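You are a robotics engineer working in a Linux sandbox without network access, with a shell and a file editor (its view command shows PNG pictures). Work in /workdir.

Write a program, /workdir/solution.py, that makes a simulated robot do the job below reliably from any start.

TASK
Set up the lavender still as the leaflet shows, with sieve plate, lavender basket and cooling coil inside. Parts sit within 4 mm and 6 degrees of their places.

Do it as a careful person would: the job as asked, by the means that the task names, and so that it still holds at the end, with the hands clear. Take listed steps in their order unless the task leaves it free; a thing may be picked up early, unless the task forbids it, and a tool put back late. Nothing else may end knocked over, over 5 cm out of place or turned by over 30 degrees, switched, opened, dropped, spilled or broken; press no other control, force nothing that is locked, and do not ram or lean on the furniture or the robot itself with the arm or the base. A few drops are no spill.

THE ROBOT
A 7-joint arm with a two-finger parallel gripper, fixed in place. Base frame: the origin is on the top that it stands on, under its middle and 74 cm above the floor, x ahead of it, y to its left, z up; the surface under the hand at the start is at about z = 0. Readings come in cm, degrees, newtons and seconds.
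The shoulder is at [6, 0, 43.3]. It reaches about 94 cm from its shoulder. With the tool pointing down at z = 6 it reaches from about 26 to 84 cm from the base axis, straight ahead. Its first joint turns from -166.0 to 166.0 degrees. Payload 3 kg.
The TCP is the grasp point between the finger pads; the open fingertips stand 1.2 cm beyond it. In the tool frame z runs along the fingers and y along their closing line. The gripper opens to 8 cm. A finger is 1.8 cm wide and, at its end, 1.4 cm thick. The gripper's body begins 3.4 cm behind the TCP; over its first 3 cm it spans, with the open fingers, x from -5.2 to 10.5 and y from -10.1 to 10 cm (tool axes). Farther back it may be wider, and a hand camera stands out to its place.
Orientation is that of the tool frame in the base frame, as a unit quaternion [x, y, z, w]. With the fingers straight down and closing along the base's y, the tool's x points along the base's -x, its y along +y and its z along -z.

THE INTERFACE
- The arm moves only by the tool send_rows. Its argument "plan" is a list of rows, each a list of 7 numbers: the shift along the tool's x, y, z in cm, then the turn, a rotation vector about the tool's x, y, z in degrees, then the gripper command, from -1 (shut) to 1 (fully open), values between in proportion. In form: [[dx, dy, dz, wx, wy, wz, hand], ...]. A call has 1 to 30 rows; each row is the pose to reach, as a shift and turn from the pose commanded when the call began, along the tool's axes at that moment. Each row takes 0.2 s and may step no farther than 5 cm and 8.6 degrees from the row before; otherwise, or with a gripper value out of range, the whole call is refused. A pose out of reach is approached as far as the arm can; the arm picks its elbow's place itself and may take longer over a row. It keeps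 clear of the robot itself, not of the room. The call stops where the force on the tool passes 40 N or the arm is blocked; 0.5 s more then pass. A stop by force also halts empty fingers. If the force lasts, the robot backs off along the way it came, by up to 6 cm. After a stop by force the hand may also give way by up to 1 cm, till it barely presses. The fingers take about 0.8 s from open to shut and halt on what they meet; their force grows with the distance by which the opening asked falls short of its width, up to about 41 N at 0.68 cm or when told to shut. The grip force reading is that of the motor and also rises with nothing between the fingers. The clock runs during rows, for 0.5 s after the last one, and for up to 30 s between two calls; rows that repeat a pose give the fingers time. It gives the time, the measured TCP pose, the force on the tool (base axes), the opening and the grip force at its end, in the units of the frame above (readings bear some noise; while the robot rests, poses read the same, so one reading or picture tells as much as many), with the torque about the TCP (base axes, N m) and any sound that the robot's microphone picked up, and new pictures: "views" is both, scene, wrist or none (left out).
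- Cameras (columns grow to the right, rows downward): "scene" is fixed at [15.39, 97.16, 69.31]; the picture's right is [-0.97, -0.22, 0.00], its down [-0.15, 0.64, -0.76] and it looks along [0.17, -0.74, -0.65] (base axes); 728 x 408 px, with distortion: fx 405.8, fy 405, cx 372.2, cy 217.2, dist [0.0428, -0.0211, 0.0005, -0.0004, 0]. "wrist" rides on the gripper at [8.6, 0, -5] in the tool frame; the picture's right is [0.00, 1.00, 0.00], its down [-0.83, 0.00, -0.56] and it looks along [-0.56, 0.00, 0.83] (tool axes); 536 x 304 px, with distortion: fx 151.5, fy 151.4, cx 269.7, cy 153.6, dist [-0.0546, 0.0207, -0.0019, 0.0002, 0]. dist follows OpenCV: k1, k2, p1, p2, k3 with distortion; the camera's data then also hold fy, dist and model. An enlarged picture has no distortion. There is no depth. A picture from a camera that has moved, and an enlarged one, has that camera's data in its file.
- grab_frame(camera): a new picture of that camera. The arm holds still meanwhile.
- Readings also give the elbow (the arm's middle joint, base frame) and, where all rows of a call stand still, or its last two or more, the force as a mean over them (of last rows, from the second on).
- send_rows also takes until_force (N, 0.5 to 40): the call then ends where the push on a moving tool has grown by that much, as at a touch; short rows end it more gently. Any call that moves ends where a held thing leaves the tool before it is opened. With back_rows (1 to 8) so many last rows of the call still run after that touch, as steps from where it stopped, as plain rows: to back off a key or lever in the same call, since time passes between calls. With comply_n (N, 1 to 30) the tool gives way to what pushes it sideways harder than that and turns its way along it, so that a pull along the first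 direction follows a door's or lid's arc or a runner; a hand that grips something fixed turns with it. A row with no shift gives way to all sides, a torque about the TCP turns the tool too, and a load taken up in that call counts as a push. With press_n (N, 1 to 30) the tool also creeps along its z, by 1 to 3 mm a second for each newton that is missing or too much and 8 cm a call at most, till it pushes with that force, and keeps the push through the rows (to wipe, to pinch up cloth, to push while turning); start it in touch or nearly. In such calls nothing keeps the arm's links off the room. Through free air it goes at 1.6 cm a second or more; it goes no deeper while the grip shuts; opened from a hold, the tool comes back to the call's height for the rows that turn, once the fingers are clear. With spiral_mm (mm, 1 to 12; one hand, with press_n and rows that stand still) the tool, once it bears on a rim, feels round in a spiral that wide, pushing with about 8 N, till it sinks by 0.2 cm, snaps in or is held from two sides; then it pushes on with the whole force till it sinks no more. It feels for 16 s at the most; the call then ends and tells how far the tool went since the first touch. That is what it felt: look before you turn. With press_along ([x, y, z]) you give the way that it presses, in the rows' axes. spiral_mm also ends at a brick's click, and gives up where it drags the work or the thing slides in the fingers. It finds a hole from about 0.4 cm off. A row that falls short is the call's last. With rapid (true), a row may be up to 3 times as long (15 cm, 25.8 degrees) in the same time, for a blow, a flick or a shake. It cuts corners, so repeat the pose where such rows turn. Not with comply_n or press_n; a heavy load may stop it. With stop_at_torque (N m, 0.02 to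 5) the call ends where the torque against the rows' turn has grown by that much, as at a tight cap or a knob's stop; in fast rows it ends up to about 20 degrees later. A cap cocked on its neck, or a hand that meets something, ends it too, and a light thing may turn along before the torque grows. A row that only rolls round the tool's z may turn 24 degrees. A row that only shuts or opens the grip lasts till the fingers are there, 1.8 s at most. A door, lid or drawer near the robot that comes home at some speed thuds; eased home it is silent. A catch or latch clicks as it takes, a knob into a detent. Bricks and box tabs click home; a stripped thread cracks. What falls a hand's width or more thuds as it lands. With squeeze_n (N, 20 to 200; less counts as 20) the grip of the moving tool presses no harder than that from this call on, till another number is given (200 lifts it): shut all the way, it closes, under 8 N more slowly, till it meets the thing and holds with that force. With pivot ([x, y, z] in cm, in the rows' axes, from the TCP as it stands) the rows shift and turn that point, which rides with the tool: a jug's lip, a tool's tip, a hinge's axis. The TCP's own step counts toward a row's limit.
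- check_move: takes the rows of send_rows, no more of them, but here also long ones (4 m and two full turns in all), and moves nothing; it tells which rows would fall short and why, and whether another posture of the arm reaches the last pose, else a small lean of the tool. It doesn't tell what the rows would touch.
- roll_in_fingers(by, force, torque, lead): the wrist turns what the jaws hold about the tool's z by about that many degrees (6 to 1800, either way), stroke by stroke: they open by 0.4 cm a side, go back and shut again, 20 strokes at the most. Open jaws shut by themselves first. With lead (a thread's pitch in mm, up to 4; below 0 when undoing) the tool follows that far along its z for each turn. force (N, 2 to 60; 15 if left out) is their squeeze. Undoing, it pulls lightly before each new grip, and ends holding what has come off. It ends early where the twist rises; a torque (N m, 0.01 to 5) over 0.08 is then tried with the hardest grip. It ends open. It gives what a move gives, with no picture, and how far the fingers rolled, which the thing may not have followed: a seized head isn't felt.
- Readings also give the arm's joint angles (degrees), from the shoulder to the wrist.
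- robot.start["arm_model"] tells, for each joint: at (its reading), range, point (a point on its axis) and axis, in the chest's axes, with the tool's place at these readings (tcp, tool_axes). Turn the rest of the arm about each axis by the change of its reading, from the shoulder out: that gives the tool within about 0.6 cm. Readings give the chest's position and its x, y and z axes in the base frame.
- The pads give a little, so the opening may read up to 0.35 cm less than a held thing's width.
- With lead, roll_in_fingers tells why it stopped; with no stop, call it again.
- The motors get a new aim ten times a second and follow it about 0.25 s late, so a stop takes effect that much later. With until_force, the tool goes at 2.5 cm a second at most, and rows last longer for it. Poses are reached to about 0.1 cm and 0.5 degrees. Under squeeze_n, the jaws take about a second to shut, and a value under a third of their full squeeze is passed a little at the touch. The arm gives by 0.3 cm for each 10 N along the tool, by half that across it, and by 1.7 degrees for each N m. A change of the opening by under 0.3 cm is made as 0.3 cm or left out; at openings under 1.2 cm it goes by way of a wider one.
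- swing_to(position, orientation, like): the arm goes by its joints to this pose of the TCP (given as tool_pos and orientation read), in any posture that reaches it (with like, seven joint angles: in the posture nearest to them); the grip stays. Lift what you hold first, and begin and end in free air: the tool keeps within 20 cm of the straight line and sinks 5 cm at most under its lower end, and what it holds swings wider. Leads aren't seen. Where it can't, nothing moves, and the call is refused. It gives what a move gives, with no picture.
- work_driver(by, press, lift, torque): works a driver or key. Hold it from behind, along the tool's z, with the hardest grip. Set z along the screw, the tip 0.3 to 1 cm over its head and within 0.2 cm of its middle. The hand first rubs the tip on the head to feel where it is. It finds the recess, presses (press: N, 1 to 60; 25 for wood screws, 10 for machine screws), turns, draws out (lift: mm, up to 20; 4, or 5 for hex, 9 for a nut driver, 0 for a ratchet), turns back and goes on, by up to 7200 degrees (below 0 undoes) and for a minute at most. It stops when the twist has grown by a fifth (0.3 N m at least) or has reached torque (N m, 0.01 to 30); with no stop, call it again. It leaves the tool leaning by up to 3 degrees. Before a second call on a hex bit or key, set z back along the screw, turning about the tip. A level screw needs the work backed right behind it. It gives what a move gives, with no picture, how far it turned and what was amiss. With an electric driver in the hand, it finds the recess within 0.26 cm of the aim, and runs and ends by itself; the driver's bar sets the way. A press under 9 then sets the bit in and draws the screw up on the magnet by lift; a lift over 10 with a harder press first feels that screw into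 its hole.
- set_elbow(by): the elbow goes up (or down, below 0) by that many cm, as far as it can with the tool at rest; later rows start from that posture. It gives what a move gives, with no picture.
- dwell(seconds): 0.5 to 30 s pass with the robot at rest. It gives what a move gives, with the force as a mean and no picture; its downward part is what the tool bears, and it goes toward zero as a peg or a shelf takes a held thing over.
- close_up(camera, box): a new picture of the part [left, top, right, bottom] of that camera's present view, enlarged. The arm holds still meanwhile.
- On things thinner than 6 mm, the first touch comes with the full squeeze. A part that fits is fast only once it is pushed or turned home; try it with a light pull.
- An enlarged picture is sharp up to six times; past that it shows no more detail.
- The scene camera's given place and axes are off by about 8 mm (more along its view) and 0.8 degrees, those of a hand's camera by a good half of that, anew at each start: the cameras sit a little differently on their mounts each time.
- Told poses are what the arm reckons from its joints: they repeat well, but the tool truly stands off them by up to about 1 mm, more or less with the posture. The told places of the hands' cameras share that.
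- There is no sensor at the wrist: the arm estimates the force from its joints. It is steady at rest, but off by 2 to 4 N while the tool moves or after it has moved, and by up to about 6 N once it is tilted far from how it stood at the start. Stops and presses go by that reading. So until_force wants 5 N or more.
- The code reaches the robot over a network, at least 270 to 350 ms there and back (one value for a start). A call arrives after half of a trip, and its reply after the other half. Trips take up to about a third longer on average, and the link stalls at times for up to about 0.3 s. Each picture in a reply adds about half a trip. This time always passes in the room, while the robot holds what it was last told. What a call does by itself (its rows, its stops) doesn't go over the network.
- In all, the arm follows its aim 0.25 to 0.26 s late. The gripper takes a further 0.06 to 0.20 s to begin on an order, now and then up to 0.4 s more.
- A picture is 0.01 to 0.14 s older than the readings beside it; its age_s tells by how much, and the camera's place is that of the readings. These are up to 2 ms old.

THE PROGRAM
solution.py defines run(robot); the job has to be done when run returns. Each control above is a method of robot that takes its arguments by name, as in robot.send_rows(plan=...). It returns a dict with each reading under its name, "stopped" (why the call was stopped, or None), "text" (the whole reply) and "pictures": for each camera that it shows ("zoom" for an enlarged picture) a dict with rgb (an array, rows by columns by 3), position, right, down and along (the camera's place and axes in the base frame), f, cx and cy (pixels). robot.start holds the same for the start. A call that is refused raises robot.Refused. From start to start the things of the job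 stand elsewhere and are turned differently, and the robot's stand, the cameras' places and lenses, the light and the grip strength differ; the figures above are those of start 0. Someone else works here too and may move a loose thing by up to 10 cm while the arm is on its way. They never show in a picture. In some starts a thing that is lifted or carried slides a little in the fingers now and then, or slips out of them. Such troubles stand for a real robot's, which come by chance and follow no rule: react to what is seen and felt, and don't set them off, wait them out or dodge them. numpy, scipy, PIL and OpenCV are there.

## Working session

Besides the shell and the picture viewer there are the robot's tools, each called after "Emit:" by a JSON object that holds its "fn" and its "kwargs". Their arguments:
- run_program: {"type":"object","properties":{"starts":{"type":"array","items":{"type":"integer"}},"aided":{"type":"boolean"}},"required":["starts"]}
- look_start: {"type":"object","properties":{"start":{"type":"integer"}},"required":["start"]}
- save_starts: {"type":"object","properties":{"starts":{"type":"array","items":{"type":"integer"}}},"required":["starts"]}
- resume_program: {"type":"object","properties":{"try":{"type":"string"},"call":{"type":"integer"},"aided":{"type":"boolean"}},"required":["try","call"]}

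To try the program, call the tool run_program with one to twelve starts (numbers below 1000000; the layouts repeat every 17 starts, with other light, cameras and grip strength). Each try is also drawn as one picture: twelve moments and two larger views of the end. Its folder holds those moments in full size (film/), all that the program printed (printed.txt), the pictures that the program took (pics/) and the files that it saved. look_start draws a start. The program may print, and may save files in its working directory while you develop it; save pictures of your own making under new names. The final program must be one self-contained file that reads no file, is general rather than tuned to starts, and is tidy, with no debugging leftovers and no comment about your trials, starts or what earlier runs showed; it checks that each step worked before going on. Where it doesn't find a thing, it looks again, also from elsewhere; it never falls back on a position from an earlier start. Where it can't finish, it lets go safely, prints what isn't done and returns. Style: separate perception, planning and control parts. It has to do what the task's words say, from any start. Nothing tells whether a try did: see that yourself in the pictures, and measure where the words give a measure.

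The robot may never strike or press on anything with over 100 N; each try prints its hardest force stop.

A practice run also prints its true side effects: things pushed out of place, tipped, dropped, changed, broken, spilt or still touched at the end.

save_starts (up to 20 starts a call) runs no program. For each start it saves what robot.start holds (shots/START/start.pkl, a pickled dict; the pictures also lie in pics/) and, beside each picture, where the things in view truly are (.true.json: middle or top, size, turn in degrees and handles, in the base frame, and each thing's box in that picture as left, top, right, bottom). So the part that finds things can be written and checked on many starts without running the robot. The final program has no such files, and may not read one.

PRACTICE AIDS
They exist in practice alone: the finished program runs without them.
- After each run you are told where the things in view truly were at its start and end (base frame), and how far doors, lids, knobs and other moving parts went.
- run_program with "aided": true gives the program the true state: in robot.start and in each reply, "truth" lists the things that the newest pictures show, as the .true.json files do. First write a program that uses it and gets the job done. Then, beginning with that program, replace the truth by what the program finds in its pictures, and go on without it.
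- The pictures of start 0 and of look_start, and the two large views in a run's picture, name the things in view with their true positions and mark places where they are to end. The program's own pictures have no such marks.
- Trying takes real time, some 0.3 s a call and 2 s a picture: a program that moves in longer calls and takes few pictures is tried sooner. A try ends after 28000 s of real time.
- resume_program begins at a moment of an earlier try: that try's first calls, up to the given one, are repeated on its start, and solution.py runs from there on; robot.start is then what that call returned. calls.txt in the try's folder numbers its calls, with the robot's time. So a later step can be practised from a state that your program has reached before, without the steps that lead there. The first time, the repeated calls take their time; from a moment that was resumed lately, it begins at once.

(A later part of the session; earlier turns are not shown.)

```bash
cd /workdir
cat src/a_math.py src/b_kin.py src/c_shapes.py
```

```text
# ======================================================================
# Frames and small helpers (cm, degrees, newtons)
# ======================================================================

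UP = np.array([0.0, 0.0, 1.0])


def unit(v):
    v = np.asarray(v, float)
    return v / np.maximum(np.linalg.norm(v, axis=-1, keepdims=True), 1e-12)


def wrap(angle, period=360.0):
    return (angle + period / 2) % period - period / 2


def heading(v):
    return math.degrees(math.atan2(v[1], v[0]))


def level(angle):
    """The horizontal unit vector with this heading."""
    a = math.radians(angle)
    return np.array([math.cos(a), math.sin(a), 0.0])


def lean_of(pose):
    """How far the z of a pose is from the upright."""
    return angle_between(pose[:3, 2], UP)


def frame(position=(0, 0, 0), rotation=None):
    T = np.eye(4)
    T[:3, 3] = position
    if rotation is not None:
        T[:3, :3] = rotation
    return T


def rotation_of(vector):
    """Rotation matrix of a rotation vector in degrees."""
    return cv2.Rodrigues(np.radians(np.asarray(vector, float)))[0]


def vector_of(rotation):
    return Rotation.from_matrix(rotation).as_rotvec(degrees=True)


def turn(x=0.0, y=0.0, z=0.0):
    return frame(rotation=rotation_of((x, y, z)))


def shift(x=0.0, y=0.0, z=0.0):
    return frame((x, y, z))


def inverse(T):
    return frame(-T[:3, :3].T @ T[:3, 3], T[:3, :3].T)


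def apply(T, points):
    return np.asarray(points) @ T[:3, :3].T + T[:3, 3]


def moved(T, offset):
    return frame(T[:3, 3] + offset, T[:3, :3])


def swing(a, b):
    """The smallest rotation that takes direction a to direction b."""
    a, b = unit(a), unit(b)
    axis = np.cross(a, b)
    if np.linalg.norm(axis) < 1e-9:
        axis = np.cross(a, np.eye(3)[np.argmin(np.abs(a))])
    return rotation_of(unit(axis) * angle_between(a, b))


def angle_between(a, b):
    return math.degrees(math.atan2(np.linalg.norm(np.cross(a, b)), np.dot(a, b)))


def gap(A, B):
    """Distance and angle between two poses."""
    cosine = (np.trace(A[:3, :3].T @ B[:3, :3]) - 1) / 2
    return np.linalg.norm(A[:3, 3] - B[:3, 3]), math.degrees(math.acos(np.clip(cosine, -1, 1)))


def close(A, B, distance, angle):
    return bool(np.all(np.less(gap(A, B), (distance, angle))))


def between(A, B, share):
    vector = vector_of(A[:3, :3].T @ B[:3, :3])
    return frame(A[:3, 3] + share * (B[:3, 3] - A[:3, 3]), A[:3, :3] @ rotation_of(share * vector))


def tool_down(position, yaw=0.0, tilt=0.0):
    """A tool pose whose camera faces `yaw`; a positive tilt swings the fingers that way."""
    return frame(position) @ turn(z=yaw) @ turn(y=180.0 - tilt)


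# ======================================================================
# The arm's kinematics
# ======================================================================

class Kinematics:
    """Forward and inverse kinematics of the seven joints, in the angles that the robot reads out."""

    UPPER_ARM, ELBOW_OFFSET, FOREARM, WRIST_OFFSET, WRIST_TO_TCP = 31.6, 8.25, 38.4, 8.8, 20.7

    def __init__(self, start):
        model = start["arm_model"]
        self.shoulder = np.array(model["point"][0]) + np.array(start["chest position"])
        self.low, self.high = np.array(model["range"], float).T

    def frames(self, joints):
        """The frames after each joint and the tool's frame: [..., 8, 4, 4]."""
        joints = np.radians(np.asarray(joints, float))
        steps = (((0, 0, 0), 2, 1), ((0, 0, 0), 1, 1), ((0, 0, self.UPPER_ARM), 2, 1),
                 ((self.ELBOW_OFFSET, 0, 0), 1, 1), ((-self.ELBOW_OFFSET, 0, self.FOREARM), 2, 1),
                 ((0, 0, 0), 1, 1), ((-self.WRIST_OFFSET, 0, 0), 2, 1))
        T = frame(self.shoulder)
        result = []
        for k, (offset, axis, _) in enumerate(steps):
            link = np.broadcast_to(frame(offset), joints.shape[:-1] + (4, 4)).copy()
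            i, j = (axis + 1) % 3, (axis + 2) % 3
            link[..., i, i] = link[..., j, j] = np.cos(joints[..., k])
            link[..., j, i] = np.sin(joints[..., k])
            link[..., i, j] = -link[..., j, i]
            T = T @ link
            result.append(T)
        result.append(T @ shift(z=self.WRIST_TO_TCP))
        return np.stack(result, axis=-3)

    def tool(self, joints):
        return self.frames(joints)[..., 7, :, :]

    def solutions(self, poses, last):
        """Four solutions for each tool pose and angle of the last joint, [poses, 4 * angles, 7]; NaN where none is."""
        x, y, z, tcp = np.repeat(np.asarray(poses)[:, :3], len(last), axis=0).transpose(2, 0, 1)
        q7 = np.radians(np.tile(last, len(poses)))
        x6 = np.cos(q7)[:, None] * x - np.sin(q7)[:, None] * y
        y6 = np.cross(z, x6)
        wrist = tcp - self.WRIST_TO_TCP * z + self.WRIST_OFFSET * x6 - self.shoulder
        span = np.linalg.norm(wrist, axis=1)
        a, upper, fore = self.ELBOW_OFFSET, self.UPPER_ARM, self.FOREARM
        l1, l2 = math.hypot(a, upper), math.hypot(a, fore)
        with np.errstate(invalid="ignore"):
            q4 = np.arccos((span ** 2 - l1 ** 2 - l2 ** 2) / (2 * l1 * l2)) + math.atan2(a, upper) + math.atan2(a, fore)
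            along = fore + upper * np.cos(q4) + a * np.sin(q4)
            across = -a - upper * np.sin(q4) + a * np.cos(q4)
            wz, wx = np.sum(wrist * z, axis=1), np.sum(wrist * x6, axis=1)
            spread = np.arccos(along / np.hypot(wz, wx))
        found = []
        for side in (1, -1):
            q6 = np.arctan2(-wx, wz) + side * spread
            z5 = np.cos(q6)[:, None] * z - np.sin(q6)[:, None] * x6
            x4 = (wrist - along[:, None] * z5) / across[:, None]
            y4 = np.cross(z5, x4)
            q5 = np.arctan2(-np.sum(y6 * x4, axis=1), np.sum(y6 * y4, axis=1))
            z3 = np.cos(q4)[:, None] * z5 - np.sin(q4)[:, None] * x4
            for lean in (1, -1):
                q1 = np.arctan2(lean * z3[:, 1], lean * z3[:, 0])
                q2 = lean * np.arccos(np.clip(z3[:, 2], -1, 1))
                y2 = np.stack([-np.sin(q1), np.cos(q1), 0 * q1], axis=1)
                q3 = np.arctan2(-np.sum(y4 * np.cross(y2, z3), axis=1), np.sum(y4 * y2, axis=1))
                found.append(np.stack([q1, q2, q3, q4, q5, q6, q7], axis=1).reshape(len(poses), -1, 7))
        q = np.degrees(np.concatenate(found, axis=1))
        q[..., 5] = wrap(q[..., 5] - 73) + 73
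        return q

    def postures(self, T, last=None):
        """The postures that reach the tool pose T, at these angles of the last joint or all along its range."""
        q = self.solutions([T], np.arange(self.low[6], self.high[6], 2.0) if last is None else last)[0]
        return q[self.margin(q) >= 0]

    def least_costs(self, poses, cost):
        """For each pose, roughly the least `cost(postures)`; infinite where it is out of reach."""
        q = self.solutions(poses, np.arange(self.low[6], self.high[6], 4.0))
        with np.errstate(invalid="ignore"):
            untwist = q[..., 2] * np.clip(1.3 - np.abs(q[..., 1]) / 12, 0, 1)
            q[..., 0], q[..., 2] = wrap(q[..., 0] + untwist), q[..., 2] - untwist
            return np.where(self.margin(q) >= 0, cost(q), np.inf).min(axis=1)

    def best(self, T, cost):
        """The posture at T for which `cost(postures)` is least, or None."""
        found = self.postures(T)
        if not len(found):
            return None
        seeds = found[np.argsort(cost(found))[:3], 6]
        upright = found[np.argmin(np.abs(found[:, 1])), 6]
        found = self.postures(T, np.add.outer([*seeds, upright], np.linspace(-2, 2, 21)).ravel())
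        return found[np.argmin(cost(found))]

    def nearest(self, T, joints, leeway=12):
        """The easiest posture at T that keeps within about `leeway` of these joint angles, or None."""
        return self.best(T, lambda q: self.strain(q) + np.sum(((q - joints) / leeway) ** 2, axis=-1))

    def strain(self, joints):
        """A cost for twisted postures and for joints near their ends."""
        slack = np.minimum(joints - self.low, self.high - joints)
        tight = np.maximum(1 - slack / (25, 20, 25, 12, 25, 20, 20), 0)
        return 6 * np.sum(tight ** 2, axis=-1) + (joints[..., 2] / 45) ** 2 + (joints[..., 4] / 110) ** 2

    def margin(self, joints):
        """How far the joint nearest to one of its ends is from it."""
        return np.minimum(joints - self.low, self.high - joints).min(axis=-1)


# ======================================================================
# Shapes: they give their edges, stop rays and tell distances
# ======================================================================

TABLE, COPPER, BRASS, STEEL, WHITE, IRON, PURPLE, BLUE, WOOD, CLAY, GLASS, PRINT, HAND = range(13)


class Lathe:
    """A turned shape. The outline runs out along the bottom, up the outside and down the inside,
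    as (radius, height) pairs; a material among them holds from the next pair on."""

    def __init__(self, *outline, at=None, rims=True):
        corners, materials, material = [], [], None
        for item in outline:
            if isinstance(item, tuple):
                corners.append(item)
                materials.append(material)
            else:
                material = item
        self.at = np.eye(4) if at is None else at
        self.rims = rims
        self.start = np.array(corners, float)
        self.step = np.roll(self.start, -1, axis=0) - self.start
        self.materials = np.array(materials)
        real = self.start[:, 0] + np.abs(self.step[:, 0]) > 0
        self.start, self.step, self.materials = self.start[real], self.step[real], self.materials[real]
        self.length = np.linalg.norm(self.step, axis=1)
        self.normal = self.step[:, ::-1] * [1, -1] / self.length[:, None]
        radii, heights = np.array(corners, float).T
        self.middle = apply(self.at, [0, 0, (heights.min() + heights.max()) / 2])
        self.reach = math.hypot(radii.max(), np.ptp(heights) / 2)
        self.corners = np.concatenate([np.outer(radii, level(a)) + np.outer(heights, UP) for a in range(0, 360, 15)])

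    def edges(self, eye, spacing):
        """Points on the rims and the outline as seen from `eye`, their tangents, and directions off the surface."""
        out, bearing = math.hypot(eye[0], eye[1]), math.atan2(eye[1], eye[0])
        rows = []
        for k, ((r, z), normal) in enumerate(zip(self.start, self.normal)):
            if self.rims and r > 0:
                a = np.linspace(0, 2 * np.pi, max(8, int(2 * np.pi * r / spacing)), endpoint=False)
                sight = np.stack([out * np.cos(a - bearing) - r, np.full(len(a), eye[2] - z)], axis=1)
                before = self.normal[k - 1]
                faces, faced = sight @ normal > 0, sight @ before > 0
                marked = normal @ before < 0.88 or self.materials[k] != self.materials[k - 1]
                convex = self.step[k] @ before < 0
                a = a[(faces & faced & marked) | ((faces != faced) & convex)]
                rows.append(self._ring(a, (r, z), None, unit(normal + before)))
            if normal[0] > 0.05 and out > 1e-6:
                cosine = (r - normal[1] * (eye[2] - z) / normal[0]) / out
                count = int(self.length[k] / spacing + 0.5)
                if abs(cosine) < 1 and count:
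                    line = self.start[k] + np.outer((np.arange(count) + 0.5) / count, self.step[k])
                    for side in (-1, 1):
                        a = np.full(count, bearing + side * math.acos(cosine))
                        rows.append(self._ring(a, line.T, unit(self.step[k]), normal))
        return np.concatenate(rows) if rows else np.zeros((0, 3, 3))

    @staticmethod
    def _ring(a, place, direction, off):
        def spun(rz):
            return np.stack([rz[0] * np.cos(a), rz[0] * np.sin(a), rz[1] + 0 * a], axis=1)
        tangent = np.stack([-np.sin(a), np.cos(a), 0 * a], axis=1) if direction is None else spun(direction)
        return np.stack([spun(place), tangent, spun(off)], axis=1)

    def cast(self, origins, rays):
        """Where each ray first meets the shape, in ray lengths, and the material there."""
        (r0, z0), (dr, dz) = self.start.T, self.step.T
        a = np.sum(rays[:, :2] ** 2, axis=1)[:, None]
        b = np.sum(rays[:, :2] * origins[:, :2], axis=1)[:, None]
        c = np.sum(origins[:, :2] ** 2, axis=1)[:, None]
        height = origins[:, 2:] - z0
        l0, l1 = dr * height + dz * r0, dr * rays[:, 2:]
        best = np.full(l0.shape, np.inf)
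        with np.errstate(invalid="ignore", divide="ignore"):
            root = np.abs(dz) * np.sqrt(dz ** 2 * (b * b - a * c) + a * l0 ** 2 - 2 * b * l0 * l1 + c * l1 ** 2 + 1e-12)
            square, half = dz ** 2 * a - l1 ** 2, l0 * l1 - dz ** 2 * b
            for t in ((half + root) / square, (half - root) / square):
                r, z = np.sqrt(np.abs(a * t * t + 2 * b * t + c)) - r0, height + t * rays[:, 2:]
                share = (r * dr + z * dz) / self.length ** 2
                hit = (t > 0) & (t < best) & (share >= 0) & (share <= 1) & (np.abs(r * dz - z * dr) < 1e-3)
                best = np.where(hit, t, best)
        first = best.argmin(axis=1)
        return best[np.arange(len(best)), first], self.materials[first]

    def distance(self, points):
        """Distance from the surface, negative within the material."""
        r = np.hypot(points[:, 0], points[:, 1])[:, None] - self.start[:, 0]
        z = points[:, 2:] - self.start[:, 1]
        dr, dz = self.step.T
        share = np.clip((r * dr + z * dz) / self.length ** 2, 0, 1)
        distance = np.hypot(r - share * dr, z - share * dz).min(axis=1)
        crossings = ((z < 0) != (z < dz)) & ((r * dz - z * dr) * dz < 0)
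        return np.where(crossings.sum(axis=1) % 2 == 1, -distance, distance)

    def surface(self, spacing):
        rings = []
        for start, step, length in zip(self.start, self.step, self.length):
            count = math.ceil(length / spacing)
            for r, z in start + np.outer(np.arange(count) / count, step):
                a = np.linspace(0, 2 * np.pi, math.ceil(2 * np.pi * r / spacing) + 1, endpoint=False)
                rings.append(np.stack([r * np.cos(a), r * np.sin(a), z + 0 * a], axis=1))
        return np.concatenate(rings)


def tube(material, radius, a, b):
    length = np.linalg.norm(np.subtract(b, a))
    return Lathe(material, (0, 0), (radius, 0), (radius, length), (0, length),
                 at=frame(a, swing(UP, np.subtract(b, a))), rims=False)


class Box:
    def __init__(self, material, x, y, z, at=None):
        low, high = np.sort([x, y, z], axis=1).T
        self.materials, self.half = np.array([material]), (high - low) / 2
        self.at = (np.eye(4) if at is None else at) @ frame((low + high) / 2)
        self.middle, self.reach = self.at[:3, 3], np.linalg.norm(self.half)
        self.corners = self.half * list(itertools.product((-1, 1), repeat=3))

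    def edges(self, eye, spacing):
        rows = []
        for k in range(3):
            count = max(1, int(2 * self.half[k] / spacing))
            along = np.eye(3)[k]
            for signs in ((1, 1), (1, -1), (-1, 1), (-1, -1)):
                off = np.insert(np.array(signs, float), k, 0)
                line = off * self.half + np.outer((np.arange(count) + 0.5) / count * 2 - 1, along * self.half)
                if np.any((eye - line[0]) * off > 0):
                    rows.append(np.stack([line, along + 0 * line, unit(off) + 0 * line], axis=1))
        return np.concatenate(rows) if rows else np.zeros((0, 3, 3))

    def cast(self, origins, rays):
        with np.errstate(divide="ignore", invalid="ignore"):
            a, b = (-self.half - origins) / rays, (self.half - origins) / rays
        enter, leave = np.minimum(a, b).max(axis=1), np.maximum(a, b).min(axis=1)
        return np.where((enter < leave) & (leave > 0), np.maximum(enter, 0), np.inf), self.materials.repeat(len(rays))

    def distance(self, points):
        beyond = np.abs(points) - self.half
        return np.linalg.norm(np.maximum(beyond, 0), axis=1) + np.minimum(beyond.max(axis=1), 0)

    def surface(self, spacing):
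        axes = [np.linspace(-h, h, math.ceil(2 * h / spacing) + 1) for h in self.half]
        faces = [np.meshgrid(*[axis[[0, -1]] if k == flat else axis for k, axis in enumerate(axes)]) for flat in range(3)]
        return np.concatenate([np.stack(face, axis=-1).reshape(-1, 3) for face in faces])


class Body:
    """Shapes that are fixed to each other."""

    def __init__(self, *shapes):
        self.shapes = shapes
        self._surfaces = {}
        self.corners = np.concatenate([apply(s.at, s.corners) for s in shapes])
        self.bounds = self.corners.min(axis=0), self.corners.max(axis=0)
        self.middle = (self.bounds[0] + self.bounds[1]) / 2
        self.reach = np.linalg.norm(self.corners - self.middle, axis=1).max()

    def edges(self, eye, spacing):
        """The edge points that the body itself does not hide from `eye`, and their tangents."""
        rows = []
        for shape in self.shapes:
            found = shape.edges(apply(inverse(shape.at), eye), spacing) @ shape.at[:3, :3].T
            found[:, 0] += shape.at[:3, 3]
            rows.append(found)
        points, tangents, off = np.concatenate(rows).transpose(1, 0, 2)
        lifted = points + 0.02 * off
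        seen = self.cast(lifted, eye - lifted)[0] > 1
        return points[seen], tangents[seen]

    def cast(self, origins, rays):
        origins = np.broadcast_to(origins, rays.shape)
        first, material = np.full(len(rays), np.inf), np.full(len(rays), -1)
        directions = unit(rays)
        for shape in self.shapes:
            offset = shape.middle - origins
            aside = np.sum(offset ** 2, axis=1) - np.sum(offset * directions, axis=1) ** 2
            near = np.flatnonzero(aside < shape.reach ** 2)
            if len(near):
                t, what = shape.cast(apply(inverse(shape.at), origins[near]), rays[near] @ shape.at[:3, :3])
                closer = t < first[near]
                first[near[closer]], material[near[closer]] = t[closer], what[closer]
        return first, material

    def distance(self, points):
        return functools.reduce(np.minimum, (s.distance(apply(inverse(s.at), points)) for s in self.shapes))

    def surface(self, spacing):
        if spacing not in self._surfaces:
            self._surfaces[spacing] = np.concatenate([apply(s.at, s.surface(spacing)) for s in self.shapes])
        return self._surfaces[spacing]


class Field:
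    """A body's distances, tabled on a grid that reaches `beyond` it."""

    def __init__(self, body, cell, beyond=3.0):
        self.low, self.cell = (body.bounds[0] - beyond)[:, None].astype(np.float32), cell
        x, y, z = (np.arange(low - beyond, high + beyond + cell, cell) for low, high in zip(*body.bounds))
        self.values = np.array([body.distance(np.stack(np.meshgrid([a], y, z, indexing="ij"), axis=-1).reshape(-1, 3))
                                for a in x], np.float32).ravel()
        self.last = np.array([[len(x) - 1], [len(y) - 1], [len(z) - 1]], np.float32)
        self.strides = np.array([len(y) * len(z), len(z), 1], np.float32)

    def nearest(self, columns):
        """The least distance of the points, which are the columns of an array."""
        cells = np.minimum(np.maximum(np.rint((columns - self.low) / self.cell), 0), self.last)
        return float(self.values.take((self.strides @ cells).astype(np.int32)).min(initial=np.inf))
```

```bash
cd /workdir && cat src/e_fit.py src/j_scout.py
```

```text
# ======================================================================
# Perception: fitting shapes to the edges in pictures
# ======================================================================

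EDGE_CONTRAST = 22.0
EDGE_DIRECTIONS = 8
TABLE_GREY = 175.0

# The ranges of hue, saturation and brightness in which the materials show, once the table is a neutral grey.
ANY_HUE = (-99, 999)
COLOURS = {
    TABLE: (ANY_HUE, (-1, 0.12), (0.35, 0.9)), COPPER: ((-8, 30), (0.35, 2), (0.08, 2)),
    BRASS: ((24, 55), (0.22, 2), (0.2, 2)), STEEL: (ANY_HUE, (-1, 0.16), (0.3, 2)),
    WHITE: (ANY_HUE, (-1, 0.12), (0.4, 2)), IRON: (ANY_HUE, (-1, 0.4), (-1, 0.46)),
    PURPLE: ((243, 280), (0.12, 2), (0.15, 2)), BLUE: ((212, 236), (0.35, 2), (0.15, 2)),
    WOOD: ((28, 45), (0.15, 0.6), (0.5, 2)), CLAY: ((12, 23), (0.4, 0.68), (0.2, 2)),
    GLASS: ((8, 27), (0.35, 2), (0.12, 0.6)), PRINT: (ANY_HUE, (-1, 0.1), (0.72, 2)),
}


class View:
    """An undistorted picture. `optics` holds the colour balance and the error of the camera's mount."""

    def __init__(self, picture, optics, tool, opening):
        self.rgb, self.optics = np.asarray(picture["rgb"]), optics
        u, _, v = np.linalg.svd(np.array([picture["right"], picture["down"], picture["along"]], float).T)
        self.told = frame(picture["position"], u @ v)
        self.f, self.centre = float(picture["f"]), np.array([picture["cx"], picture["cy"]], float)
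        self.size = np.array(self.rgb.shape[1::-1])
        self.tool, self.opening, self.hand = tool, opening, Body(*fingers_at(round(opening, 1)).shapes, PALM.shapes[0])
        self.widened = {}

    @property
    def camera(self):
        return self.told @ self.optics.mount

    def image(self):
        return cv2.GaussianBlur((self.rgb * self.optics.gain).astype(np.float32), (0, 0), 0.8)

    def tensor(self):
        """How strongly the colour changes along x and y: the sums xx, xy and yy."""
        dx, dy = (cv2.Sobel(self.image, cv2.CV_32F, *order) / 4 for order in ((1, 0), (0, 1)))
        scale = (0.5 + self.image.mean(axis=2) / 255) ** 2
        return [np.sum(a * b, axis=2) / scale for a, b in ((dx, dx), (dx, dy), (dy, dy))]

    def likeness(self):
        """For each material, how much each pixel looks like it."""
        hue, saturation, brightness = cv2.split(cv2.cvtColor(self.image / 255, cv2.COLOR_RGB2HSV))
        channels = (((hue + 40) % 360 - 40, 5), (saturation, 0.07), (brightness, 0.1))
        layers = np.ones((len(COLOURS),) + hue.shape, np.float32)
        for material, ranges in COLOURS.items():
            for (channel, soft), (low, high) in zip(channels, ranges):
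                layers[material] *= np.clip(1 + np.minimum(channel - low, high - channel) / soft, 0, 1)
        busy = (self.tensor[0] + self.tensor[2] > EDGE_CONTRAST ** 2).astype(np.float32)
        layers[PRINT] = np.prod([np.minimum(3 * cv2.blur(x, (31, 31)), 1) for x in (layers[PRINT], busy)], axis=0)
        return (layers * 255).astype(np.uint8)

    def edges(self):
        """For each direction, how clearly each pixel lies on an edge of that direction."""
        xx, xy, yy = self.tensor
        across = [np.sqrt(np.abs(xx * c * c + 2 * xy * c * s + yy * s * s))
                  for c, s, _ in map(level, np.arange(EDGE_DIRECTIONS) * 180 / EDGE_DIRECTIONS)]
        excess = [np.maximum(g - across[k - EDGE_DIRECTIONS // 2], 0) for k, g in enumerate(across)]
        return [(255 * g / (g + EDGE_CONTRAST)).astype(np.uint8) for g in excess]

    def edges_within(self, slack):
        """The same for edges that lie within `slack` pixels. The latest few results are kept."""
        if slack not in self.widened:
            disc = cv2.getStructuringElement(cv2.MORPH_ELLIPSE, (2 * slack + 1,) * 2)
            self.widened = dict(list(self.widened.items())[-1:])
            self.widened[slack] = np.array([cv2.dilate(layer, disc) for layer in self.edges])
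        return self.widened[slack]

    def uncovered(self, screens):
        """A mask of the pixels, within the border, that the (body, pose) pairs cover with boards at most."""
        mask = np.zeros(self.rgb.shape[:2], np.uint8)
        mask[1:-1, 1:-1] = 1
        for body, pose in screens:
            for shape in body.shapes:
                seen = apply(inverse(self.camera) @ pose @ shape.at, shape.corners)
                if seen[:, 2].min() > 0.5 and WOOD not in shape.materials:
                    cv2.fillConvexPoly(mask, cv2.convexHull(self.project(seen).round().astype(np.int32)), 0)
        return mask

    def project(self, seen):
        """Pixels of points that are given in the camera's frame."""
        return self.f * seen[..., :2] / np.maximum(seen[..., 2:], 0.1) + self.centre

    def pixels(self, points):
        return self.project(apply(inverse(self.camera), points))

    def scale_at(self, point):
        """Pixels to a centimetre."""
        return self.f / np.linalg.norm(self.camera[:3, 3] - point)

    def within(self, pixels, border=0):
        return np.all((pixels >= border) & (pixels <= self.size - 1 - border), axis=-1)

    def rays(self, pixels):
        flat = (np.asarray(pixels, float) - self.centre) / self.f
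        return np.concatenate([flat, np.ones(flat.shape[:-1] + (1,))], axis=-1) @ self.camera[:3, :3].T

    def sample(self, pixels):
        """Interpolated colours at a two-dimensional array of pixels."""
        return cv2.remap(self.image, pixels.astype(np.float32), None, cv2.INTER_LINEAR, borderMode=cv2.BORDER_REPLICATE)

    def shows(self, point, reach=0.0):
        """Whether the picture takes in some of the ball round this point."""
        seen = apply(inverse(self.camera), point)
        return seen[2] > 1 and bool(self.within(self.project(seen), -self.f * reach / seen[2]))


def unhidden(points, lens, screens):
    """Which of the points none of the (body, pose) pairs hides from the lens."""
    clear = np.ones(len(points), bool)
    for body, pose in screens:
        own, eye = apply(inverse(pose), points[clear]), apply(inverse(pose), lens)
        clear[clear] = body.cast(own + 0.03 * unit(eye - own), eye - own)[0] > 1
    return clear


class Outline:
    """The edges that a body would show in a view; `screens` are (body, pose) pairs that may hide them."""

    def __init__(self, view, camera, body, pose, screens=(), spacing=4.0):
        self.view = view
        eye = apply(inverse(pose), camera[:3, 3])
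        step = spacing * max(np.linalg.norm(eye - body.middle) - body.reach / 3, 3.0) / view.f
        points, tangents = body.edges(eye, step)
        relative = inverse(camera) @ pose
        seen = apply(relative, points)
        keep = np.flatnonzero((seen[:, 2] > 1) & view.within(view.project(seen), 3))
        keep = keep[unhidden(apply(pose, points[keep]), camera[:3, 3], screens)]
        self.points, self.whole = points[keep], len(points)
        self.pixels = view.project(seen[keep])
        along = view.project(apply(relative, self.points + 0.01 * tangents[keep])) - self.pixels
        self.normals = unit(along)[:, ::-1] * [1, -1]

    def profiles(self, span):
        """The strength of the picture's edges across the outline, from -span to span pixels."""
        across = np.arange(-span - 1, span + 2)[None, :, None] * self.normals[:, None]
        along = self.normals[:, None, ::-1] * [1.5, -1.5]
        strip = sum(self.view.sample(self.pixels[:, None] + across + k * along) for k in (-1, 0, 1)) / 3
        change = np.linalg.norm(strip[:, 2:] - strip[:, :-2], axis=2)
        return change / (0.5 + strip[:, 1:-1].mean(axis=2) / 255)

    def match(self, span):
        """Find the picture's edge beside each point; sets `offsets`, `targets` and `weights`."""
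        self.offsets, self.weights = np.zeros(len(self.points)), np.zeros(len(self.points))
        if len(self.points):
            strength = self.profiles(span + 1)
            left, mid, right = strength[:, :-2], strength[:, 1:-1], strength[:, 2:]
            steps = np.arange(-span, span + 1)
            merit = np.where((mid >= left) & (mid > right), mid / (mid + EDGE_CONTRAST), 0)
            best = np.arange(len(mid)), np.argmax(merit * np.exp(-(steps / (1.2 * span)) ** 2), axis=1)
            curve = np.minimum(left[best] - 2 * mid[best] + right[best], -1e-6)
            self.offsets = steps[best[1]] + np.clip(0.5 * (left[best] - right[best]) / curve, -0.5, 0.5)
            self.weights = np.clip(2 * merit[best] - 0.3, 0, 1)
        self.targets = self.pixels + self.offsets[:, None] * self.normals
        return self

    def misses(self, relative):
        """How far the points lie from their edges if the body stands at `relative` to the camera."""
        return np.sum((self.view.project(apply(relative, self.points)) - self.targets) * self.normals, axis=1)

    def support(self, tolerance=1.3):
        """For each point, how well an edge of the picture bears it out."""
        return np.minimum(self.weights * 2, 1) * (np.abs(self.offsets) < tolerance)


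def fit_edges(sightings, slack, spans=(10, 6, 4, 3, 2), spacing=4.0):
    """Adjust parameters, which start at zero, until outlines lie on their pictures' edges.

    `sightings(parameters)` lists (view, camera pose, body, body pose, screens); `slack` tells how far
    each parameter is expected to be off. Gives the parameters and the last outlines."""
    slack = np.asarray(slack, float)
    values = np.zeros(len(slack))

    def outlines_at(span):
        return [Outline(*sighting, spacing=spacing).match(span) for sighting in sightings(values)]

    for span in spans:
        outlines = outlines_at(span)

        def misses(trial):
            return np.concatenate([o.misses(inverse(s[1]) @ s[3]) for o, s in zip(outlines, sightings(trial))])

        miss = misses(values)
        slopes = np.stack([(misses(values + step) - miss) / 1e-3 for step in np.eye(len(slack)) * 1e-3], axis=1)
        trust = np.concatenate([o.weights for o in outlines]) / 4
        change = np.zeros(len(slack))
        for scale in np.geomspace(span, max(span / 5, 0.5), 6):
            weights = trust / (1 + ((miss + slopes @ change) / scale) ** 2) ** 2
            normal = slopes.T @ (slopes * weights[:, None]) + np.diag(slack ** -2)
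            change = -np.linalg.solve(normal, slopes.T @ (weights * miss) + values / slack ** 2)
        values = values + change
    return values, outlines_at(2)


def nudged(pose, values, about=(0, 0, 0)):
    """The pose shifted and turned, along the outer axes, about one of its own points."""
    pivot = apply(pose, about)
    return frame(pivot + values[:3], rotation_of(values[3:6])) @ frame(-pivot) @ pose


def support_of(outlines):
    """The share of the outlines that the pictures bear out; it is less where little of the body is in view."""
    support = np.concatenate([o.support() for o in outlines])
    return float(support.sum() / (len(support) + 0.2 * max(o.whole for o in outlines) + 1))


def all_round_support(outlines):
    """The same for clear edges alone, in the direction that has the least. A mere line on the table gives little."""
    total = 0.0
    for outline in outlines:
        across = (outline.normals @ np.array([level(a)[:2] for a in range(0, 180, 15)]).T) ** 2
        clear = outline.weights ** 2 * (outline.support() > 0)
        total += len(clear) * np.min(clear @ across / (across.sum(axis=0) + 0.5))
    return float(total / (sum(len(o.points) for o in outlines) + 0.2 * max(o.whole for o in outlines) + 1))


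# ======================================================================
# Control: getting about, and finding things
# ======================================================================

def corners_of(*things):
    return np.concatenate([apply(thing.pose, thing.kind.body.corners) for thing in things])


class Scout:
    """Takes the hand through free air, and keeps the scene up to date."""

    SURVEY_HEIGHT, SURVEY_RADIUS = 42.0, 45.0
    SWEEP = ((-18, (0.25, 0.55)), (18, (0.35,)))  # the hand's tilt and the tiles' heights, stop by stop

    def __init__(self, robot):
        self.arm, self.scene = Arm(robot), Scene(Optics())
        self.eyes = Eyes(robot, self.arm, self.scene.optics)
        self.failed = []  # tool poses that turned out to be blocked

    def planner(self, *without):
        return Planner(self.arm.kinematics, self.scene.things(*without), self.scene.table, self.arm.joints, self.failed)

    def travel(self, joints, part=None, load=None):
        """Swing to a posture, with the part that is held and its points."""
        space = Space(self.arm.kinematics, self.scene.things(part))
        path = Router(space, self.arm.joints, self.arm.opening, load).path(joints)
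        if path is None:
            raise Blocked("there is no free way for the arm")
        for posture in path:
            self.arm.swing(posture)

    def sweep(self, offset=0.0):
        """Views of the whole table from above."""
        arm, views = self.arm, []
        if arm.tool[2, 3] < self.SURVEY_HEIGHT and self.scene.stand.pose is None:
            arm.slide(moved(arm.tool, UP * (self.SURVEY_HEIGHT - arm.tool[2, 3])), 10, None)
        bearings = np.arange(-105, 96, 20)[::-1 if arm.tool[1, 3] > 0 else 1] + offset
        for bearing, (tilt, heights) in zip(bearings, itertools.cycle(self.SWEEP)):
            spot = arm.kinematics.shoulder * (1, 1, 0) + level(bearing) * self.SURVEY_RADIUS + UP * self.SURVEY_HEIGHT
            with contextlib.suppress(Blocked):
                self.travel(arm.kinematics.best(tool_down(spot, bearing, tilt), arm.kinematics.strain))
                arm.open(FULL_OPENING)
                views += [self.eyes.tile((0.5, height), 2) for height in heights]
        return views

    def survey(self):
        """Find everything, sweeping the table anew if need be; then learn how the camera sits."""
        views = []
        for offset in (0, 10, -10):
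            views += self.sweep(offset)
            self.scene.optics.balance(views)
            self.scene.survey(views)
            if not self.scene.missing() and self.scene.has(LEAFLET):
                break
        if self.scene.stand.pose is None:
            raise Trouble("the stand is not to be seen")
        stand, search = self.scene.stand, self.scene.search(views, self.scene.stand)
        self.scene.optics.calibrate(views + self.views_round([stand], (30, 20, 30, 20)), stand, search.screens)
        for thing in self.scene.things(stand):
            if thing.kind is not WALL:
                self.scene.refit(views, thing)

    def views_round(self, things, distances, margin=1.0):
        """Views of some things from as many sides as there are distances, as far as the hand can get there."""
        views, middle = [], np.mean([thing.middle for thing in things], axis=0)
        for k, distance in enumerate(distances):
            yaw = heading(middle) + (k + 0.5) * 360 / len(distances) - 180
            planner = self.planner()
            lookouts = (planner.lookout(middle, distance + back, yaw + np.arange(-spread, spread + 1, 15))
                        for back, spread in ((0, 30), (0, 60), (8, 60), (18, 60)))
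            joints = next((joints for joints in lookouts if joints is not None), None)
            if joints is not None:
                with contextlib.suppress(Blocked):
                    self.travel(joints)
                    self.arm.open(FULL_OPENING)
                    views.append(self.eyes.on(corners_of(*things), margin))
        return views

    def find(self, part):
        """Look for a part where it should be, then round that place, then all over the table; tells if it is found."""
        scene = self.scene
        if part.pose is not None:
            if self.verify(part, part.pose):
                return True
            views = self.views_round([part], (38, 38, 38), 18.0)
            scene.refresh(views, scene.loose_near(part, 25.0))
            if self.confirm(part, scene.guesses(views, part, part.middle, 25.0)):
                return True
        for offset in (10, -10):
            part.pose = None
            if self.confirm(part, scene.guesses(self.sweep(offset), part, np.zeros(3), 88.0)):
                return True
        return False

    def confirm(self, part, guesses):
        """Look at the likeliest guesses in turn, till the part is seen at one of them."""
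        return any(self.verify(part, guess.pose) for guess in guesses[:4] if guess.score > 0.1)

    def verify(self, part, pose):
        """Look closely at a place; tells whether the part is seen there."""
        before, part.pose = part.pose, pose
        if self.scene.examine(self.views_round([part], (23, 23, 23), 5.0), part):
            return True
        part.pose = before
        return False

    def inspect(self):
        """Look the still over from the top down, and go after any part that has left its seat."""
        scene, seated = self.scene, [part for part in self.scene.parts if part.seated]
        views = self.views_round(seated, (34, 34, 34), 2.0) if seated else []
        for part in reversed(seated):
            in_view = scene.search(views, part).share_in_view(part.kind, part.pose) > 0.6
            if in_view and not scene.bears(part) and not scene.sits(views, part):
                self.find(part)
```

```bash
cd /workdir && cat src/f_find.py
```

```text
# ======================================================================
# Perception: finding things in pictures
# ======================================================================

Find = namedtuple("Find", "score kind pose")
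FAINT, PLAUSIBLE, CONVINCING = 0.15, 0.3, 0.5
SECTOR = 130.0  # the work lies within this angle of straight ahead

# How far a pose may be off, along and about x, y and z.
RESTING = np.array([0.5, 0.5, 0.003, 0.02, 0.02, 6.0])
LYING = np.array([0.5, 0.5, 0.1, 3.0, 3.0, 6.0])
SEATED = np.array([0.2, 0.2, 0.003, 0.05, 0.05, 2.0])
FIXED = np.full(6, 1e-4)
SLID = np.array([0.4, 0.15, 0.4, 0.01, 0.01, 0.01])
SWUNG = np.array([0.4, 0.15, 0.4, 0.01, 8.0, 0.01])
HELD = np.array([0.4, 0.15, 0.4, 3.0, 8.0, 3.0])
SPUN = np.array([0.01, 0.01, 0.01, 0.01, 0.01, 3.0])
LOOSE = np.array([0.5, 0.5, 0.4, 6.0, 6.0, 6.0])


def telling(kind):
    """The rating at which a hunt has found a thing. Marks on the table are easily taken for a pale one."""
    return 0.33 if kind.pale else 0.22


def middle_of(find):
    return apply(find.pose, find.kind.body.middle)


def slack_at_rest(pose):
    return RESTING if abs(pose[2, 2]) > 0.999 else LYING


def patches(body, eye, count=11):
    """Points on a body as seen from `eye` and their materials; then points on rays that just miss it."""
    axes = swing(UP, body.middle - eye)
    seen = (body.corners - eye) @ axes
    flat = seen[:, :2] / np.maximum(seen[:, 2:], 0.5)
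    spread = np.linspace(-0.5, 0.5, count)
    grid = np.stack(np.meshgrid(spread, spread), axis=-1).reshape(-1, 2)
    grid = (flat.min(axis=0) + flat.max(axis=0)) / 2 + 1.35 * np.ptp(flat, axis=0) * grid
    rays = np.column_stack([grid, np.ones(len(grid))]) @ axes.T
    reach, materials = body.cast(eye, rays)
    hit = np.isfinite(reach)
    beside = cv2.dilate(hit.reshape(count, count).astype(np.uint8), np.ones((3, 3))).ravel().astype(bool) & ~hit
    around = eye + rays[beside] * np.linalg.norm(body.middle - eye)
    return eye + rays[hit] * reach[hit, None], materials[hit], around


def screens_before(view, point, reach, screens):
    """The hand, and those of the (body, pose) pairs that may hide some of the ball round a point."""
    lens = view.camera[:3, 3]
    found = [(view.hand, view.tool)]
    for body, pose in screens:
        middle = apply(pose, body.middle)
        share = np.clip((middle - lens) @ (point - lens) / np.sum((point - lens) ** 2), 0, 1)
        if np.linalg.norm(lens + share * (point - lens) - middle) < body.reach + share * reach:
            found.append((body, pose))
    return found


def overlap(a, b):
    """Whether two finds or things claim the same piece of the table."""
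    small, large = sorted((ConvexHull(apply(x.pose, x.kind.body.corners)[:, :2]) for x in (a, b)), key=lambda h: h.volume)
    grid = np.stack(np.meshgrid(*np.linspace(small.min_bound, small.max_bound, 25).T, [1.0]), axis=-1).reshape(-1, 3)
    own, other = (np.all(grid @ hull.equations.T < 0, axis=1) for hull in (small, large))
    return np.sum(own & other) > 0.25 * np.sum(own)


def needle_in(view, pose, height):
    """The heading, in its own frame, of the red needle on a part's top; None if the view does not show it."""
    line = np.arange(-1.3, 1.31, 0.04)
    grid = np.stack(np.meshgrid(line, line, [height]), axis=-1)[:, :, 0]
    inside = np.hypot(grid[..., 0], grid[..., 1]) < 1.3
    colours, spots = view.sample(view.pixels(apply(pose, grid)))[inside], grid[inside][:, :2]
    redness = (colours[:, 0] - colours[:, 1:].mean(axis=1)) / (colours.mean(axis=1) + 1)
    redness -= np.median(redness)
    if redness.max() < 0.06 or unit(apply(inverse(pose), view.camera[:3, 3]) - UP * height)[2] < 0.2:
        return None
    weights = np.maximum(redness - redness.max() / 3, 0)
    middle = np.average(spots, axis=0, weights=weights)
    spreads, axes = np.linalg.eigh(np.cov(spots.T, aweights=weights, ddof=0))
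    along = axes[:, 1] @ middle
    if spreads[0] < 0.1 ** 2 and 0.17 ** 2 < spreads[1] < 0.35 ** 2 and 0.35 < abs(along) < 0.8:
        return heading(axes[:, 1] * along)
    return None


def dial_turned(kind, pose, views):
    """The pose turned so that the needle lies as the sharpest view shows it."""
    for view in sorted(views, key=lambda view: -view.scale_at(pose[:3, 3])):
        needle = needle_in(view, pose, kind.body.bounds[1][2])
        if needle is not None:
            return pose @ turn(z=needle - kind.dial)
    return pose


def cube(half, step, axes):
    """Offsets `step` apart that reach `half` along those of x, y and z that are marked in `axes`."""
    line = np.arange(-half, half + step, step)
    return np.stack(np.meshgrid(*[line if wanted else [0.0] for wanted in axes]), axis=-1).reshape(-1, 3)


def ground_under(point, things):
    """The height of the table or of the board under a point."""
    for thing in things:
        if thing.kind in (STAND, PARTS_BOARD):
            board = thing.kind.body.shapes[0]
            if np.all(np.abs(apply(inverse(thing.pose @ board.at), point)[:2]) < board.half[:2]):
                return BOARD_TOP
    return 0.0


class Search:
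    """Looks for things in a set of views, among the things that are known; `support` rates their outlines."""

    def __init__(self, views, known, support=support_of):
        self.views, self.known, self.support = views, known, support
        self.screens = [(PLINTH, np.eye(4))] + [(t.kind.body, t.pose) for t in known if t.kind is not WALL]

    def masks(self):
        return {view: view.uncovered([(view.hand, view.tool), *self.screens]) for view in self.views}

    def best_views(self, point, reach, count):
        """The views that show the most of the ball round a point."""
        probes = point + reach * np.array([(0, 0, 0), *map(level, range(0, 360, 60))])
        rated = []
        for view in self.views:
            if view.shows(point, reach):
                column, row = np.clip(view.pixels(probes), 0, view.size - 1).astype(int).T
                rated.append((np.mean(self.masks[view][row, column]) * view.scale_at(point) ** 0.5, view))
        return [view for share, view in sorted(rated, key=lambda entry: -entry[0])[:count] if share > 0]

    def promise(self, kind, spot, half):
        """How much of the kind's colours and of clear edges shows round a spot, up to 1."""
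        shares = []
        for view in self.best_views(spot, half, 2):
            (x, y), scale = view.pixels(spot).astype(int), view.scale_at(spot)
            span, size = int(scale * (half + kind.body.reach / 3)), scale * np.sort(np.ptp(kind.body.bounds, axis=0))
            window = np.s_[max(y - span, 0):max(y + span, 0), max(x - span, 0):max(x + span, 0)]
            mask = self.masks[view][window]
            coloured = np.sum(np.max([view.likeness[m][window] for m in kind.colours], axis=0) * mask > 128)
            edged = np.sum((view.tensor[0][window] + view.tensor[2][window]) * mask > 25 ** 2)
            shares.append(min(coloured / (0.25 * size[1] * size[2]), edged / (8 * size[2]), 1))
        return np.mean(shares) if shares else 0.0

    def scores(self, kind, pose, views, offsets, step):
        """How well the kind matches at the pose when shifted by each of the offsets, which are `step` apart."""
        sums, counts = np.zeros((3, len(offsets))), np.zeros((3, len(offsets)))
        for view in views:
            relative, mask = inverse(view.camera) @ pose, self.masks[view]
            eye = inverse(relative)[:3, 3]
            points, tangents = kind.body.edges(eye, kind.body.reach / 5)
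            along = view.project(apply(relative, points + 0.01 * tangents)) - view.project(apply(relative, points))
            direction = np.arctan2(along[:, 0], -along[:, 1]) / np.pi * EDGE_DIRECTIONS
            surface, materials, around = patches(kind.body, eye)
            slack = int(0.5 * step * view.scale_at(apply(pose, kind.body.middle)))
            groups = ((points, view.edges_within(slack), direction.round().astype(int) % EDGE_DIRECTIONS),
                      (surface, view.likeness, materials), (around, view.likeness, np.full(len(around), TABLE)))
            shifts = (offsets @ view.camera[:3, :3]).astype(np.float32)
            for k, (spots, layers, layer) in enumerate(groups):
                x, y, z = apply(relative, spots).astype(np.float32).T[:, :, None] + shifts.T[:, None]
                z = view.f / np.maximum(z, 1)
                column = np.clip(x * z + np.float32(view.centre[0] + 0.5), 0, view.size[0] - 1).astype(np.int32)
                row = np.clip(y * z + np.float32(view.centre[1] + 0.5), 0, view.size[1] - 1).astype(np.int32)
                index = row * view.size[0] + column
                seen = mask.take(index)
                sums[k] += np.sum(layers.take(index + layer[:, None] * mask.size) * seen, axis=0) / max(len(spots), 1)
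                counts[k] += np.sum(seen, axis=0) / max(len(spots), 1)
        edges, surface, around = sums / 255 / (counts + 0.15)
        return edges * surface * (0.5 + 0.5 * around)

    def best_near(self, kind, poses, half, view_count):
        """The best match when the kind is slid up to `half` from these poses, which share their middle."""
        step = np.clip(kind.body.reach / 14, 0.3, 1.5)
        offsets = cube(half, step, (1, 1, 0))
        views = self.best_views(apply(poses[0], kind.body.middle), max(half, kind.body.reach / 2), view_count)
        return self.best_shifts(kind, poses, views, offsets, step)[0]

    def vacant(self, find):
        """Whether a thing can be there: parts may lie on the boards, and nothing is behind the wall."""
        for thing in self.known:
            if thing.kind is WALL:
                if apply(inverse(thing.pose), middle_of(find))[1] > WALL.body.middle[1] + 2:
                    return False
            elif not (find.kind.on and thing.kind in (STAND, PARTS_BOARD)) and overlap(find, thing):
                return False
        corners = apply(find.pose, find.kind.body.corners)
        return not find.kind.on or abs(corners[:, 2].min() - ground_under(corners.mean(axis=0), self.known)) < 1

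    def intrudes(self, find):
        """Whether the find lies well within a known thing, or is just where another loose part is."""
        points = apply(find.pose, find.kind.points)
        return any(np.mean(thing.kind.bulk.distance(apply(inverse(thing.pose), points)) < -0.2) > 0.25
                   or thing.kind.on and not thing.seated and math.dist(thing.middle, middle_of(find)) < 2
                   for thing in self.known)

    def cells(self, kind, centre, radius):
        """The middles of the squares round a point in which the kind may be, and half their size."""
        half = max(5.0, 0.6 * kind.body.reach)
        count = math.ceil((radius - half) / 2 / half)
        line = np.arange(-count, count + 1) * 2 * half
        spots = [np.add(centre, (x, y, 0)) for x in line for y in line if math.hypot(x, y) < radius + half / 2]
        return [spot for spot in spots if abs(heading(spot)) < SECTOR
                and self.promise(kind, spot + UP * min(kind.body.middle[2], 4), half) > 0.35], half

    def facing_robot(self, kind, radius):
        """The best match for each heading in which a big thing turns its front to the robot."""
        (spots, half), found = self.cells(kind, (0, 0, 0), radius), []
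        for pose in kind.attitudes(0, 8):
            rough = [self.best_near(kind, [moved(pose, spot)], half, 2) for spot in spots if spot @ pose[:3, 1] > half]
            for find in [find for find in ranked(rough) if inverse(find.pose)[1, 3] < -25 and self.vacant(find)][:1]:
                found.append(self.fitted(kind, find.pose, RESTING * 3))
        return ranked([self.fitted(kind, find.pose, RESTING * 3) for find in ranked(found)[:4]])

    def candidates(self, kind, tilts, centre=(0, 0, 0), radius=88.0, count=3):
        """The best matches within `radius` of a point, fitted to the edges and rated."""
        spots, half = self.cells(kind, centre, radius)
        stride = 120 if kind.period == 120 else 30
        rough = [self.best_near(kind, [moved(pose, spot) for pose in kind.attitudes(tilt, stride)], half, 2)
                 for tilt in tilts for spot in spots]
        found, seen = [], []
        for find in ranked(rough):
            middle = middle_of(find)
            if len(found) < count and all(np.linalg.norm(middle - other) > half / 2 for other in seen) and self.vacant(find):
                seen.append(middle)
                turns = np.arange(-stride / 2, stride / 2 + 1, min(7.5, stride / 2))
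                turns = [*turns, *(turns + 180 if stride == 30 else [])]
                pose = self.best_near(kind, headed(kind, find.pose, turns), half / 2, 3).pose
                found.append(self.fitted(kind, pose, slack_at_rest(pose) * max(1, kind.body.reach / 8)))
        return ranked(found)

    def share_in_view(self, kind, pose):
        """The largest share of a thing that one of the views shows unhidden."""
        points, shares = apply(pose, kind.body.surface(kind.body.reach / 3)), [0.0]
        for view in self.views:
            screens = screens_before(view, apply(pose, kind.body.middle), kind.body.reach, self.screens)
            shares.append(np.mean([view.shows(point) for point in points] & unhidden(points, view.camera[:3, 3], screens)))
        return max(shares)

    def again(self, kind, pose, slack):
        """The best fit at or close to a pose."""
        find = self.fitted(kind, pose, slack)
        if find.score < CONVINCING:
            rough = self.best_near(kind, headed(kind, pose, (-12, -6, 0, 6, 12)), 1.5, 3)
            find = simplest_of([find, self.fitted(kind, rough.pose, slack)], 0.9)
        return find

    def either_end(self, find):
        """The find or the same thing end for end, going by the edges and by how the colours fill the outlines."""
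        kind, middle = find.kind, frame(find.kind.body.middle)
        if 180 not in kind.rests:
            return find
        rival = self.again(kind, find.pose @ middle @ turn(x=180) @ inverse(middle), slack_at_rest(find.pose))
        own, other = self.filling(find), self.filling(rival)
        bonus = 5 * (other.sum() - own.sum()) / (len(own) + 1)
        return rival if rival.score + min(bonus, rival.score / 3) > find.score else find

    def filling(self, find):
        """For pixels within a find's outline, how much more they look like it than like the table."""
        back, agreement = inverse(find.pose), [np.zeros(0)]
        for view in self.views:
            if view.shows(middle_of(find), find.kind.body.reach):
                pixels = np.argwhere(self.masks[view][::2, ::2])[:, ::-1] * 2
                reach, materials = find.kind.body.cast(apply(back, view.camera[:3, 3]), view.rays(pixels) @ back[:3, :3].T)
                column, row = pixels[np.isfinite(reach)].T
                likeness = view.likeness[:, row, column] / 255
                agreement.append(likeness[materials[np.isfinite(reach)], np.arange(len(row))] - likeness[TABLE])
        return np.concatenate(agreement)

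    def tumbled(self, kind, point):
        """The best fit at any tilt, with the thing's middle within a few centimetres of a point."""
        views, offsets = self.best_views(point, kind.body.reach, 3), cube(3.0, 0.6, (1, 1, 1))
        poses = [turn(z=yaw) @ turn(x=tilt) @ turn(z=spin - yaw) for tilt in range(0, 181, 15)
                 for yaw in np.arange(0, 360, 15 / max(math.sin(math.radians(tilt)), 0.01))
                 for spin in range(0, 1 if kind.round else kind.period, 40)]
        poses = [moved(pose, point - apply(pose, kind.body.middle)) for pose in poses]
        finds = [self.fitted(kind, find.pose, LOOSE) for find in self.best_shifts(kind, poses, views, offsets, 0.6)[:6]]
        return best_of(finds)

    def best_shifts(self, kind, poses, views, offsets, step, odds=lambda pose: 1.0):
        """The best match for each of the poses when it is shifted by the offsets, the best of them first."""
        scores = [self.scores(kind, pose, views, offsets, step) * odds(pose) for pose in poses]
        return ranked([Find(row.max(), kind, moved(pose, offsets[row.argmax()])) for row, pose in zip(scores, poses)])

    def in_hand(self, kind, pose, expected):
        """The fit of a held part that assumes the least movement in the fingers, if it rates nearly as the best."""
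        finds = [self.held(kind, pose, slack) for slack in (FIXED, SLID, SWUNG, HELD)]
        find = simplest_of(finds, 0.87)
        if best_of(finds).score < expected:
            hunt = Search(self.views, self.known, all_round_support)
            find = unless_beaten(hunt.held(kind, find.pose, FIXED), hunt.swung(kind, pose), 1.25)
        return self.respun(find) if kind.period == 120 else find

    def respun(self, find):
        """A ring turned about its own axis till its lugs fit."""
        rough = best_of([self.fitted(find.kind, find.pose @ turn(z=a), FIXED) for a in sorted(range(-21, 22, 3), key=abs)])
        return self.fitted(find.kind, rough.pose, SPUN, rough.pose)

    def swung(self, kind, pose):
        """The best fit of a held part that may have slid far between the fingers and swung about their closing line."""
        view, tool = self.views[0], self.views[0].tool
        poses = [tool @ turn(y=pitch) @ inverse(tool) @ pose for pitch in range(-104, 105, 8)]
        offsets = cube(2.1, 0.3, (1, 0, 1)) @ tool[:3, :3].T
        rough = self.best_shifts(kind, poses, [view], offsets, 0.5, lambda pose: pinched(kind, pose, view, offsets))
        best = best_of([self.held(kind, find.pose, SWUNG) for find in rough[:4]])
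        return simplest_of([best, self.held(kind, best.pose, HELD)], 0.87)

    def held(self, kind, pose, slack):
        """The fit of a part in the fingers, with the slack in the tool's frame."""
        find = self.fitted(kind, pose, slack, self.views[0].tool)
        return find._replace(score=find.score * pinched(kind, find.pose, self.views[0], np.zeros((1, 3)))[0])

    def fitted(self, kind, pose, slack, grip=None):
        """The pose fitted to the edges, with a rating of how well edges and colours agree with it.

        `slack` holds in the base's axes at the thing's middle, or for a held part in the frame `grip`.
        Steel mirrors the hand that holds it, so its colour then tells little."""
        body, middle = kind.body, apply(pose, kind.body.middle)
        about = frame(middle) if grip is None else grip
        sights = [(view, screens_before(view, middle, body.reach, self.screens))
                  for view in self.views if view.shows(middle, body.reach / 2)]
        if not sights:
            return Find(0.0, kind, pose)

        def trial(values):
            return about @ nudged(np.eye(4), values) @ inverse(about) @ pose

        def sightings(values):
            return [(view, view.camera, body, trial(values), screens) for view, screens in sights]

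        reach = 1.3 * max(slack[:3]) * max(view.scale_at(middle) for view, _ in sights)
        values, outlines = fit_edges(sightings, slack, [span for span in (12, 8, 5) if span < reach + 3] + [3, 2])
        found, colour = trial(values), colour_match(sightings(values))
        if grip is None and kind.dial is not None:
            found = dial_turned(kind, found, [view for view, _ in sights])
        elif grip is not None and kind.pale:
            colour = max(colour, 0.7)
        return Find(self.support(outlines) * colour, kind, found)


def pinched(kind, pose, view, offsets):
    """For each offset of the pose, how well the part would fill the gap between the pads, up to 1."""
    faces = apply(view.tool, pad_faces(view.opening, 0.25, 7)) - offsets[:, None]
    play = kind.body.distance(apply(inverse(pose), faces.reshape(-1, 3))).reshape(len(offsets), 2, -1).min(axis=2)
    return np.clip(1.6 - 5 * play.mean(axis=1), 0.1, 1)


def headed(kind, pose, turns):
    """The pose turned about the upright through its middle by each of these angles, where that would show."""
    shows = not kind.round or abs(pose[2, 2]) < 0.99
    return [nudged(pose, (0, 0, 0, 0, 0, a), kind.body.middle) for a in (turns if shows else [0])]


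def ranked(finds):
    return sorted(finds, key=lambda find: -find.score)


def best_of(finds):
    return max(finds, key=lambda find: find.score)


def simplest_of(finds, share):
    """The first of the finds that has this share of the best rating."""
    return next(find for find in finds if find.score >= share * best_of(finds).score)


def unless_beaten(find, rival, factor):
    """The find, or a rival that is more than faint and rates higher by this factor."""
    return rival if rival.score > max(FAINT, factor * find.score) else find


def colour_match(sightings):
    """The share of the visible surface that has the colour of its material."""
    total, count = 0.0, 5
    for view, camera, body, pose, screens in sightings:
        points, materials, _ = patches(body, apply(inverse(pose), camera[:3, 3]), 19)
        points = apply(pose, points)
        keep = unhidden(points, camera[:3, 3], screens) & view.within(view.pixels(points))
        column, row = view.pixels(points[keep]).round().astype(int).T
        total, count = total + np.sum(view.likeness[materials[keep], row, column] / 255), count + np.sum(keep)
    return total / count
```

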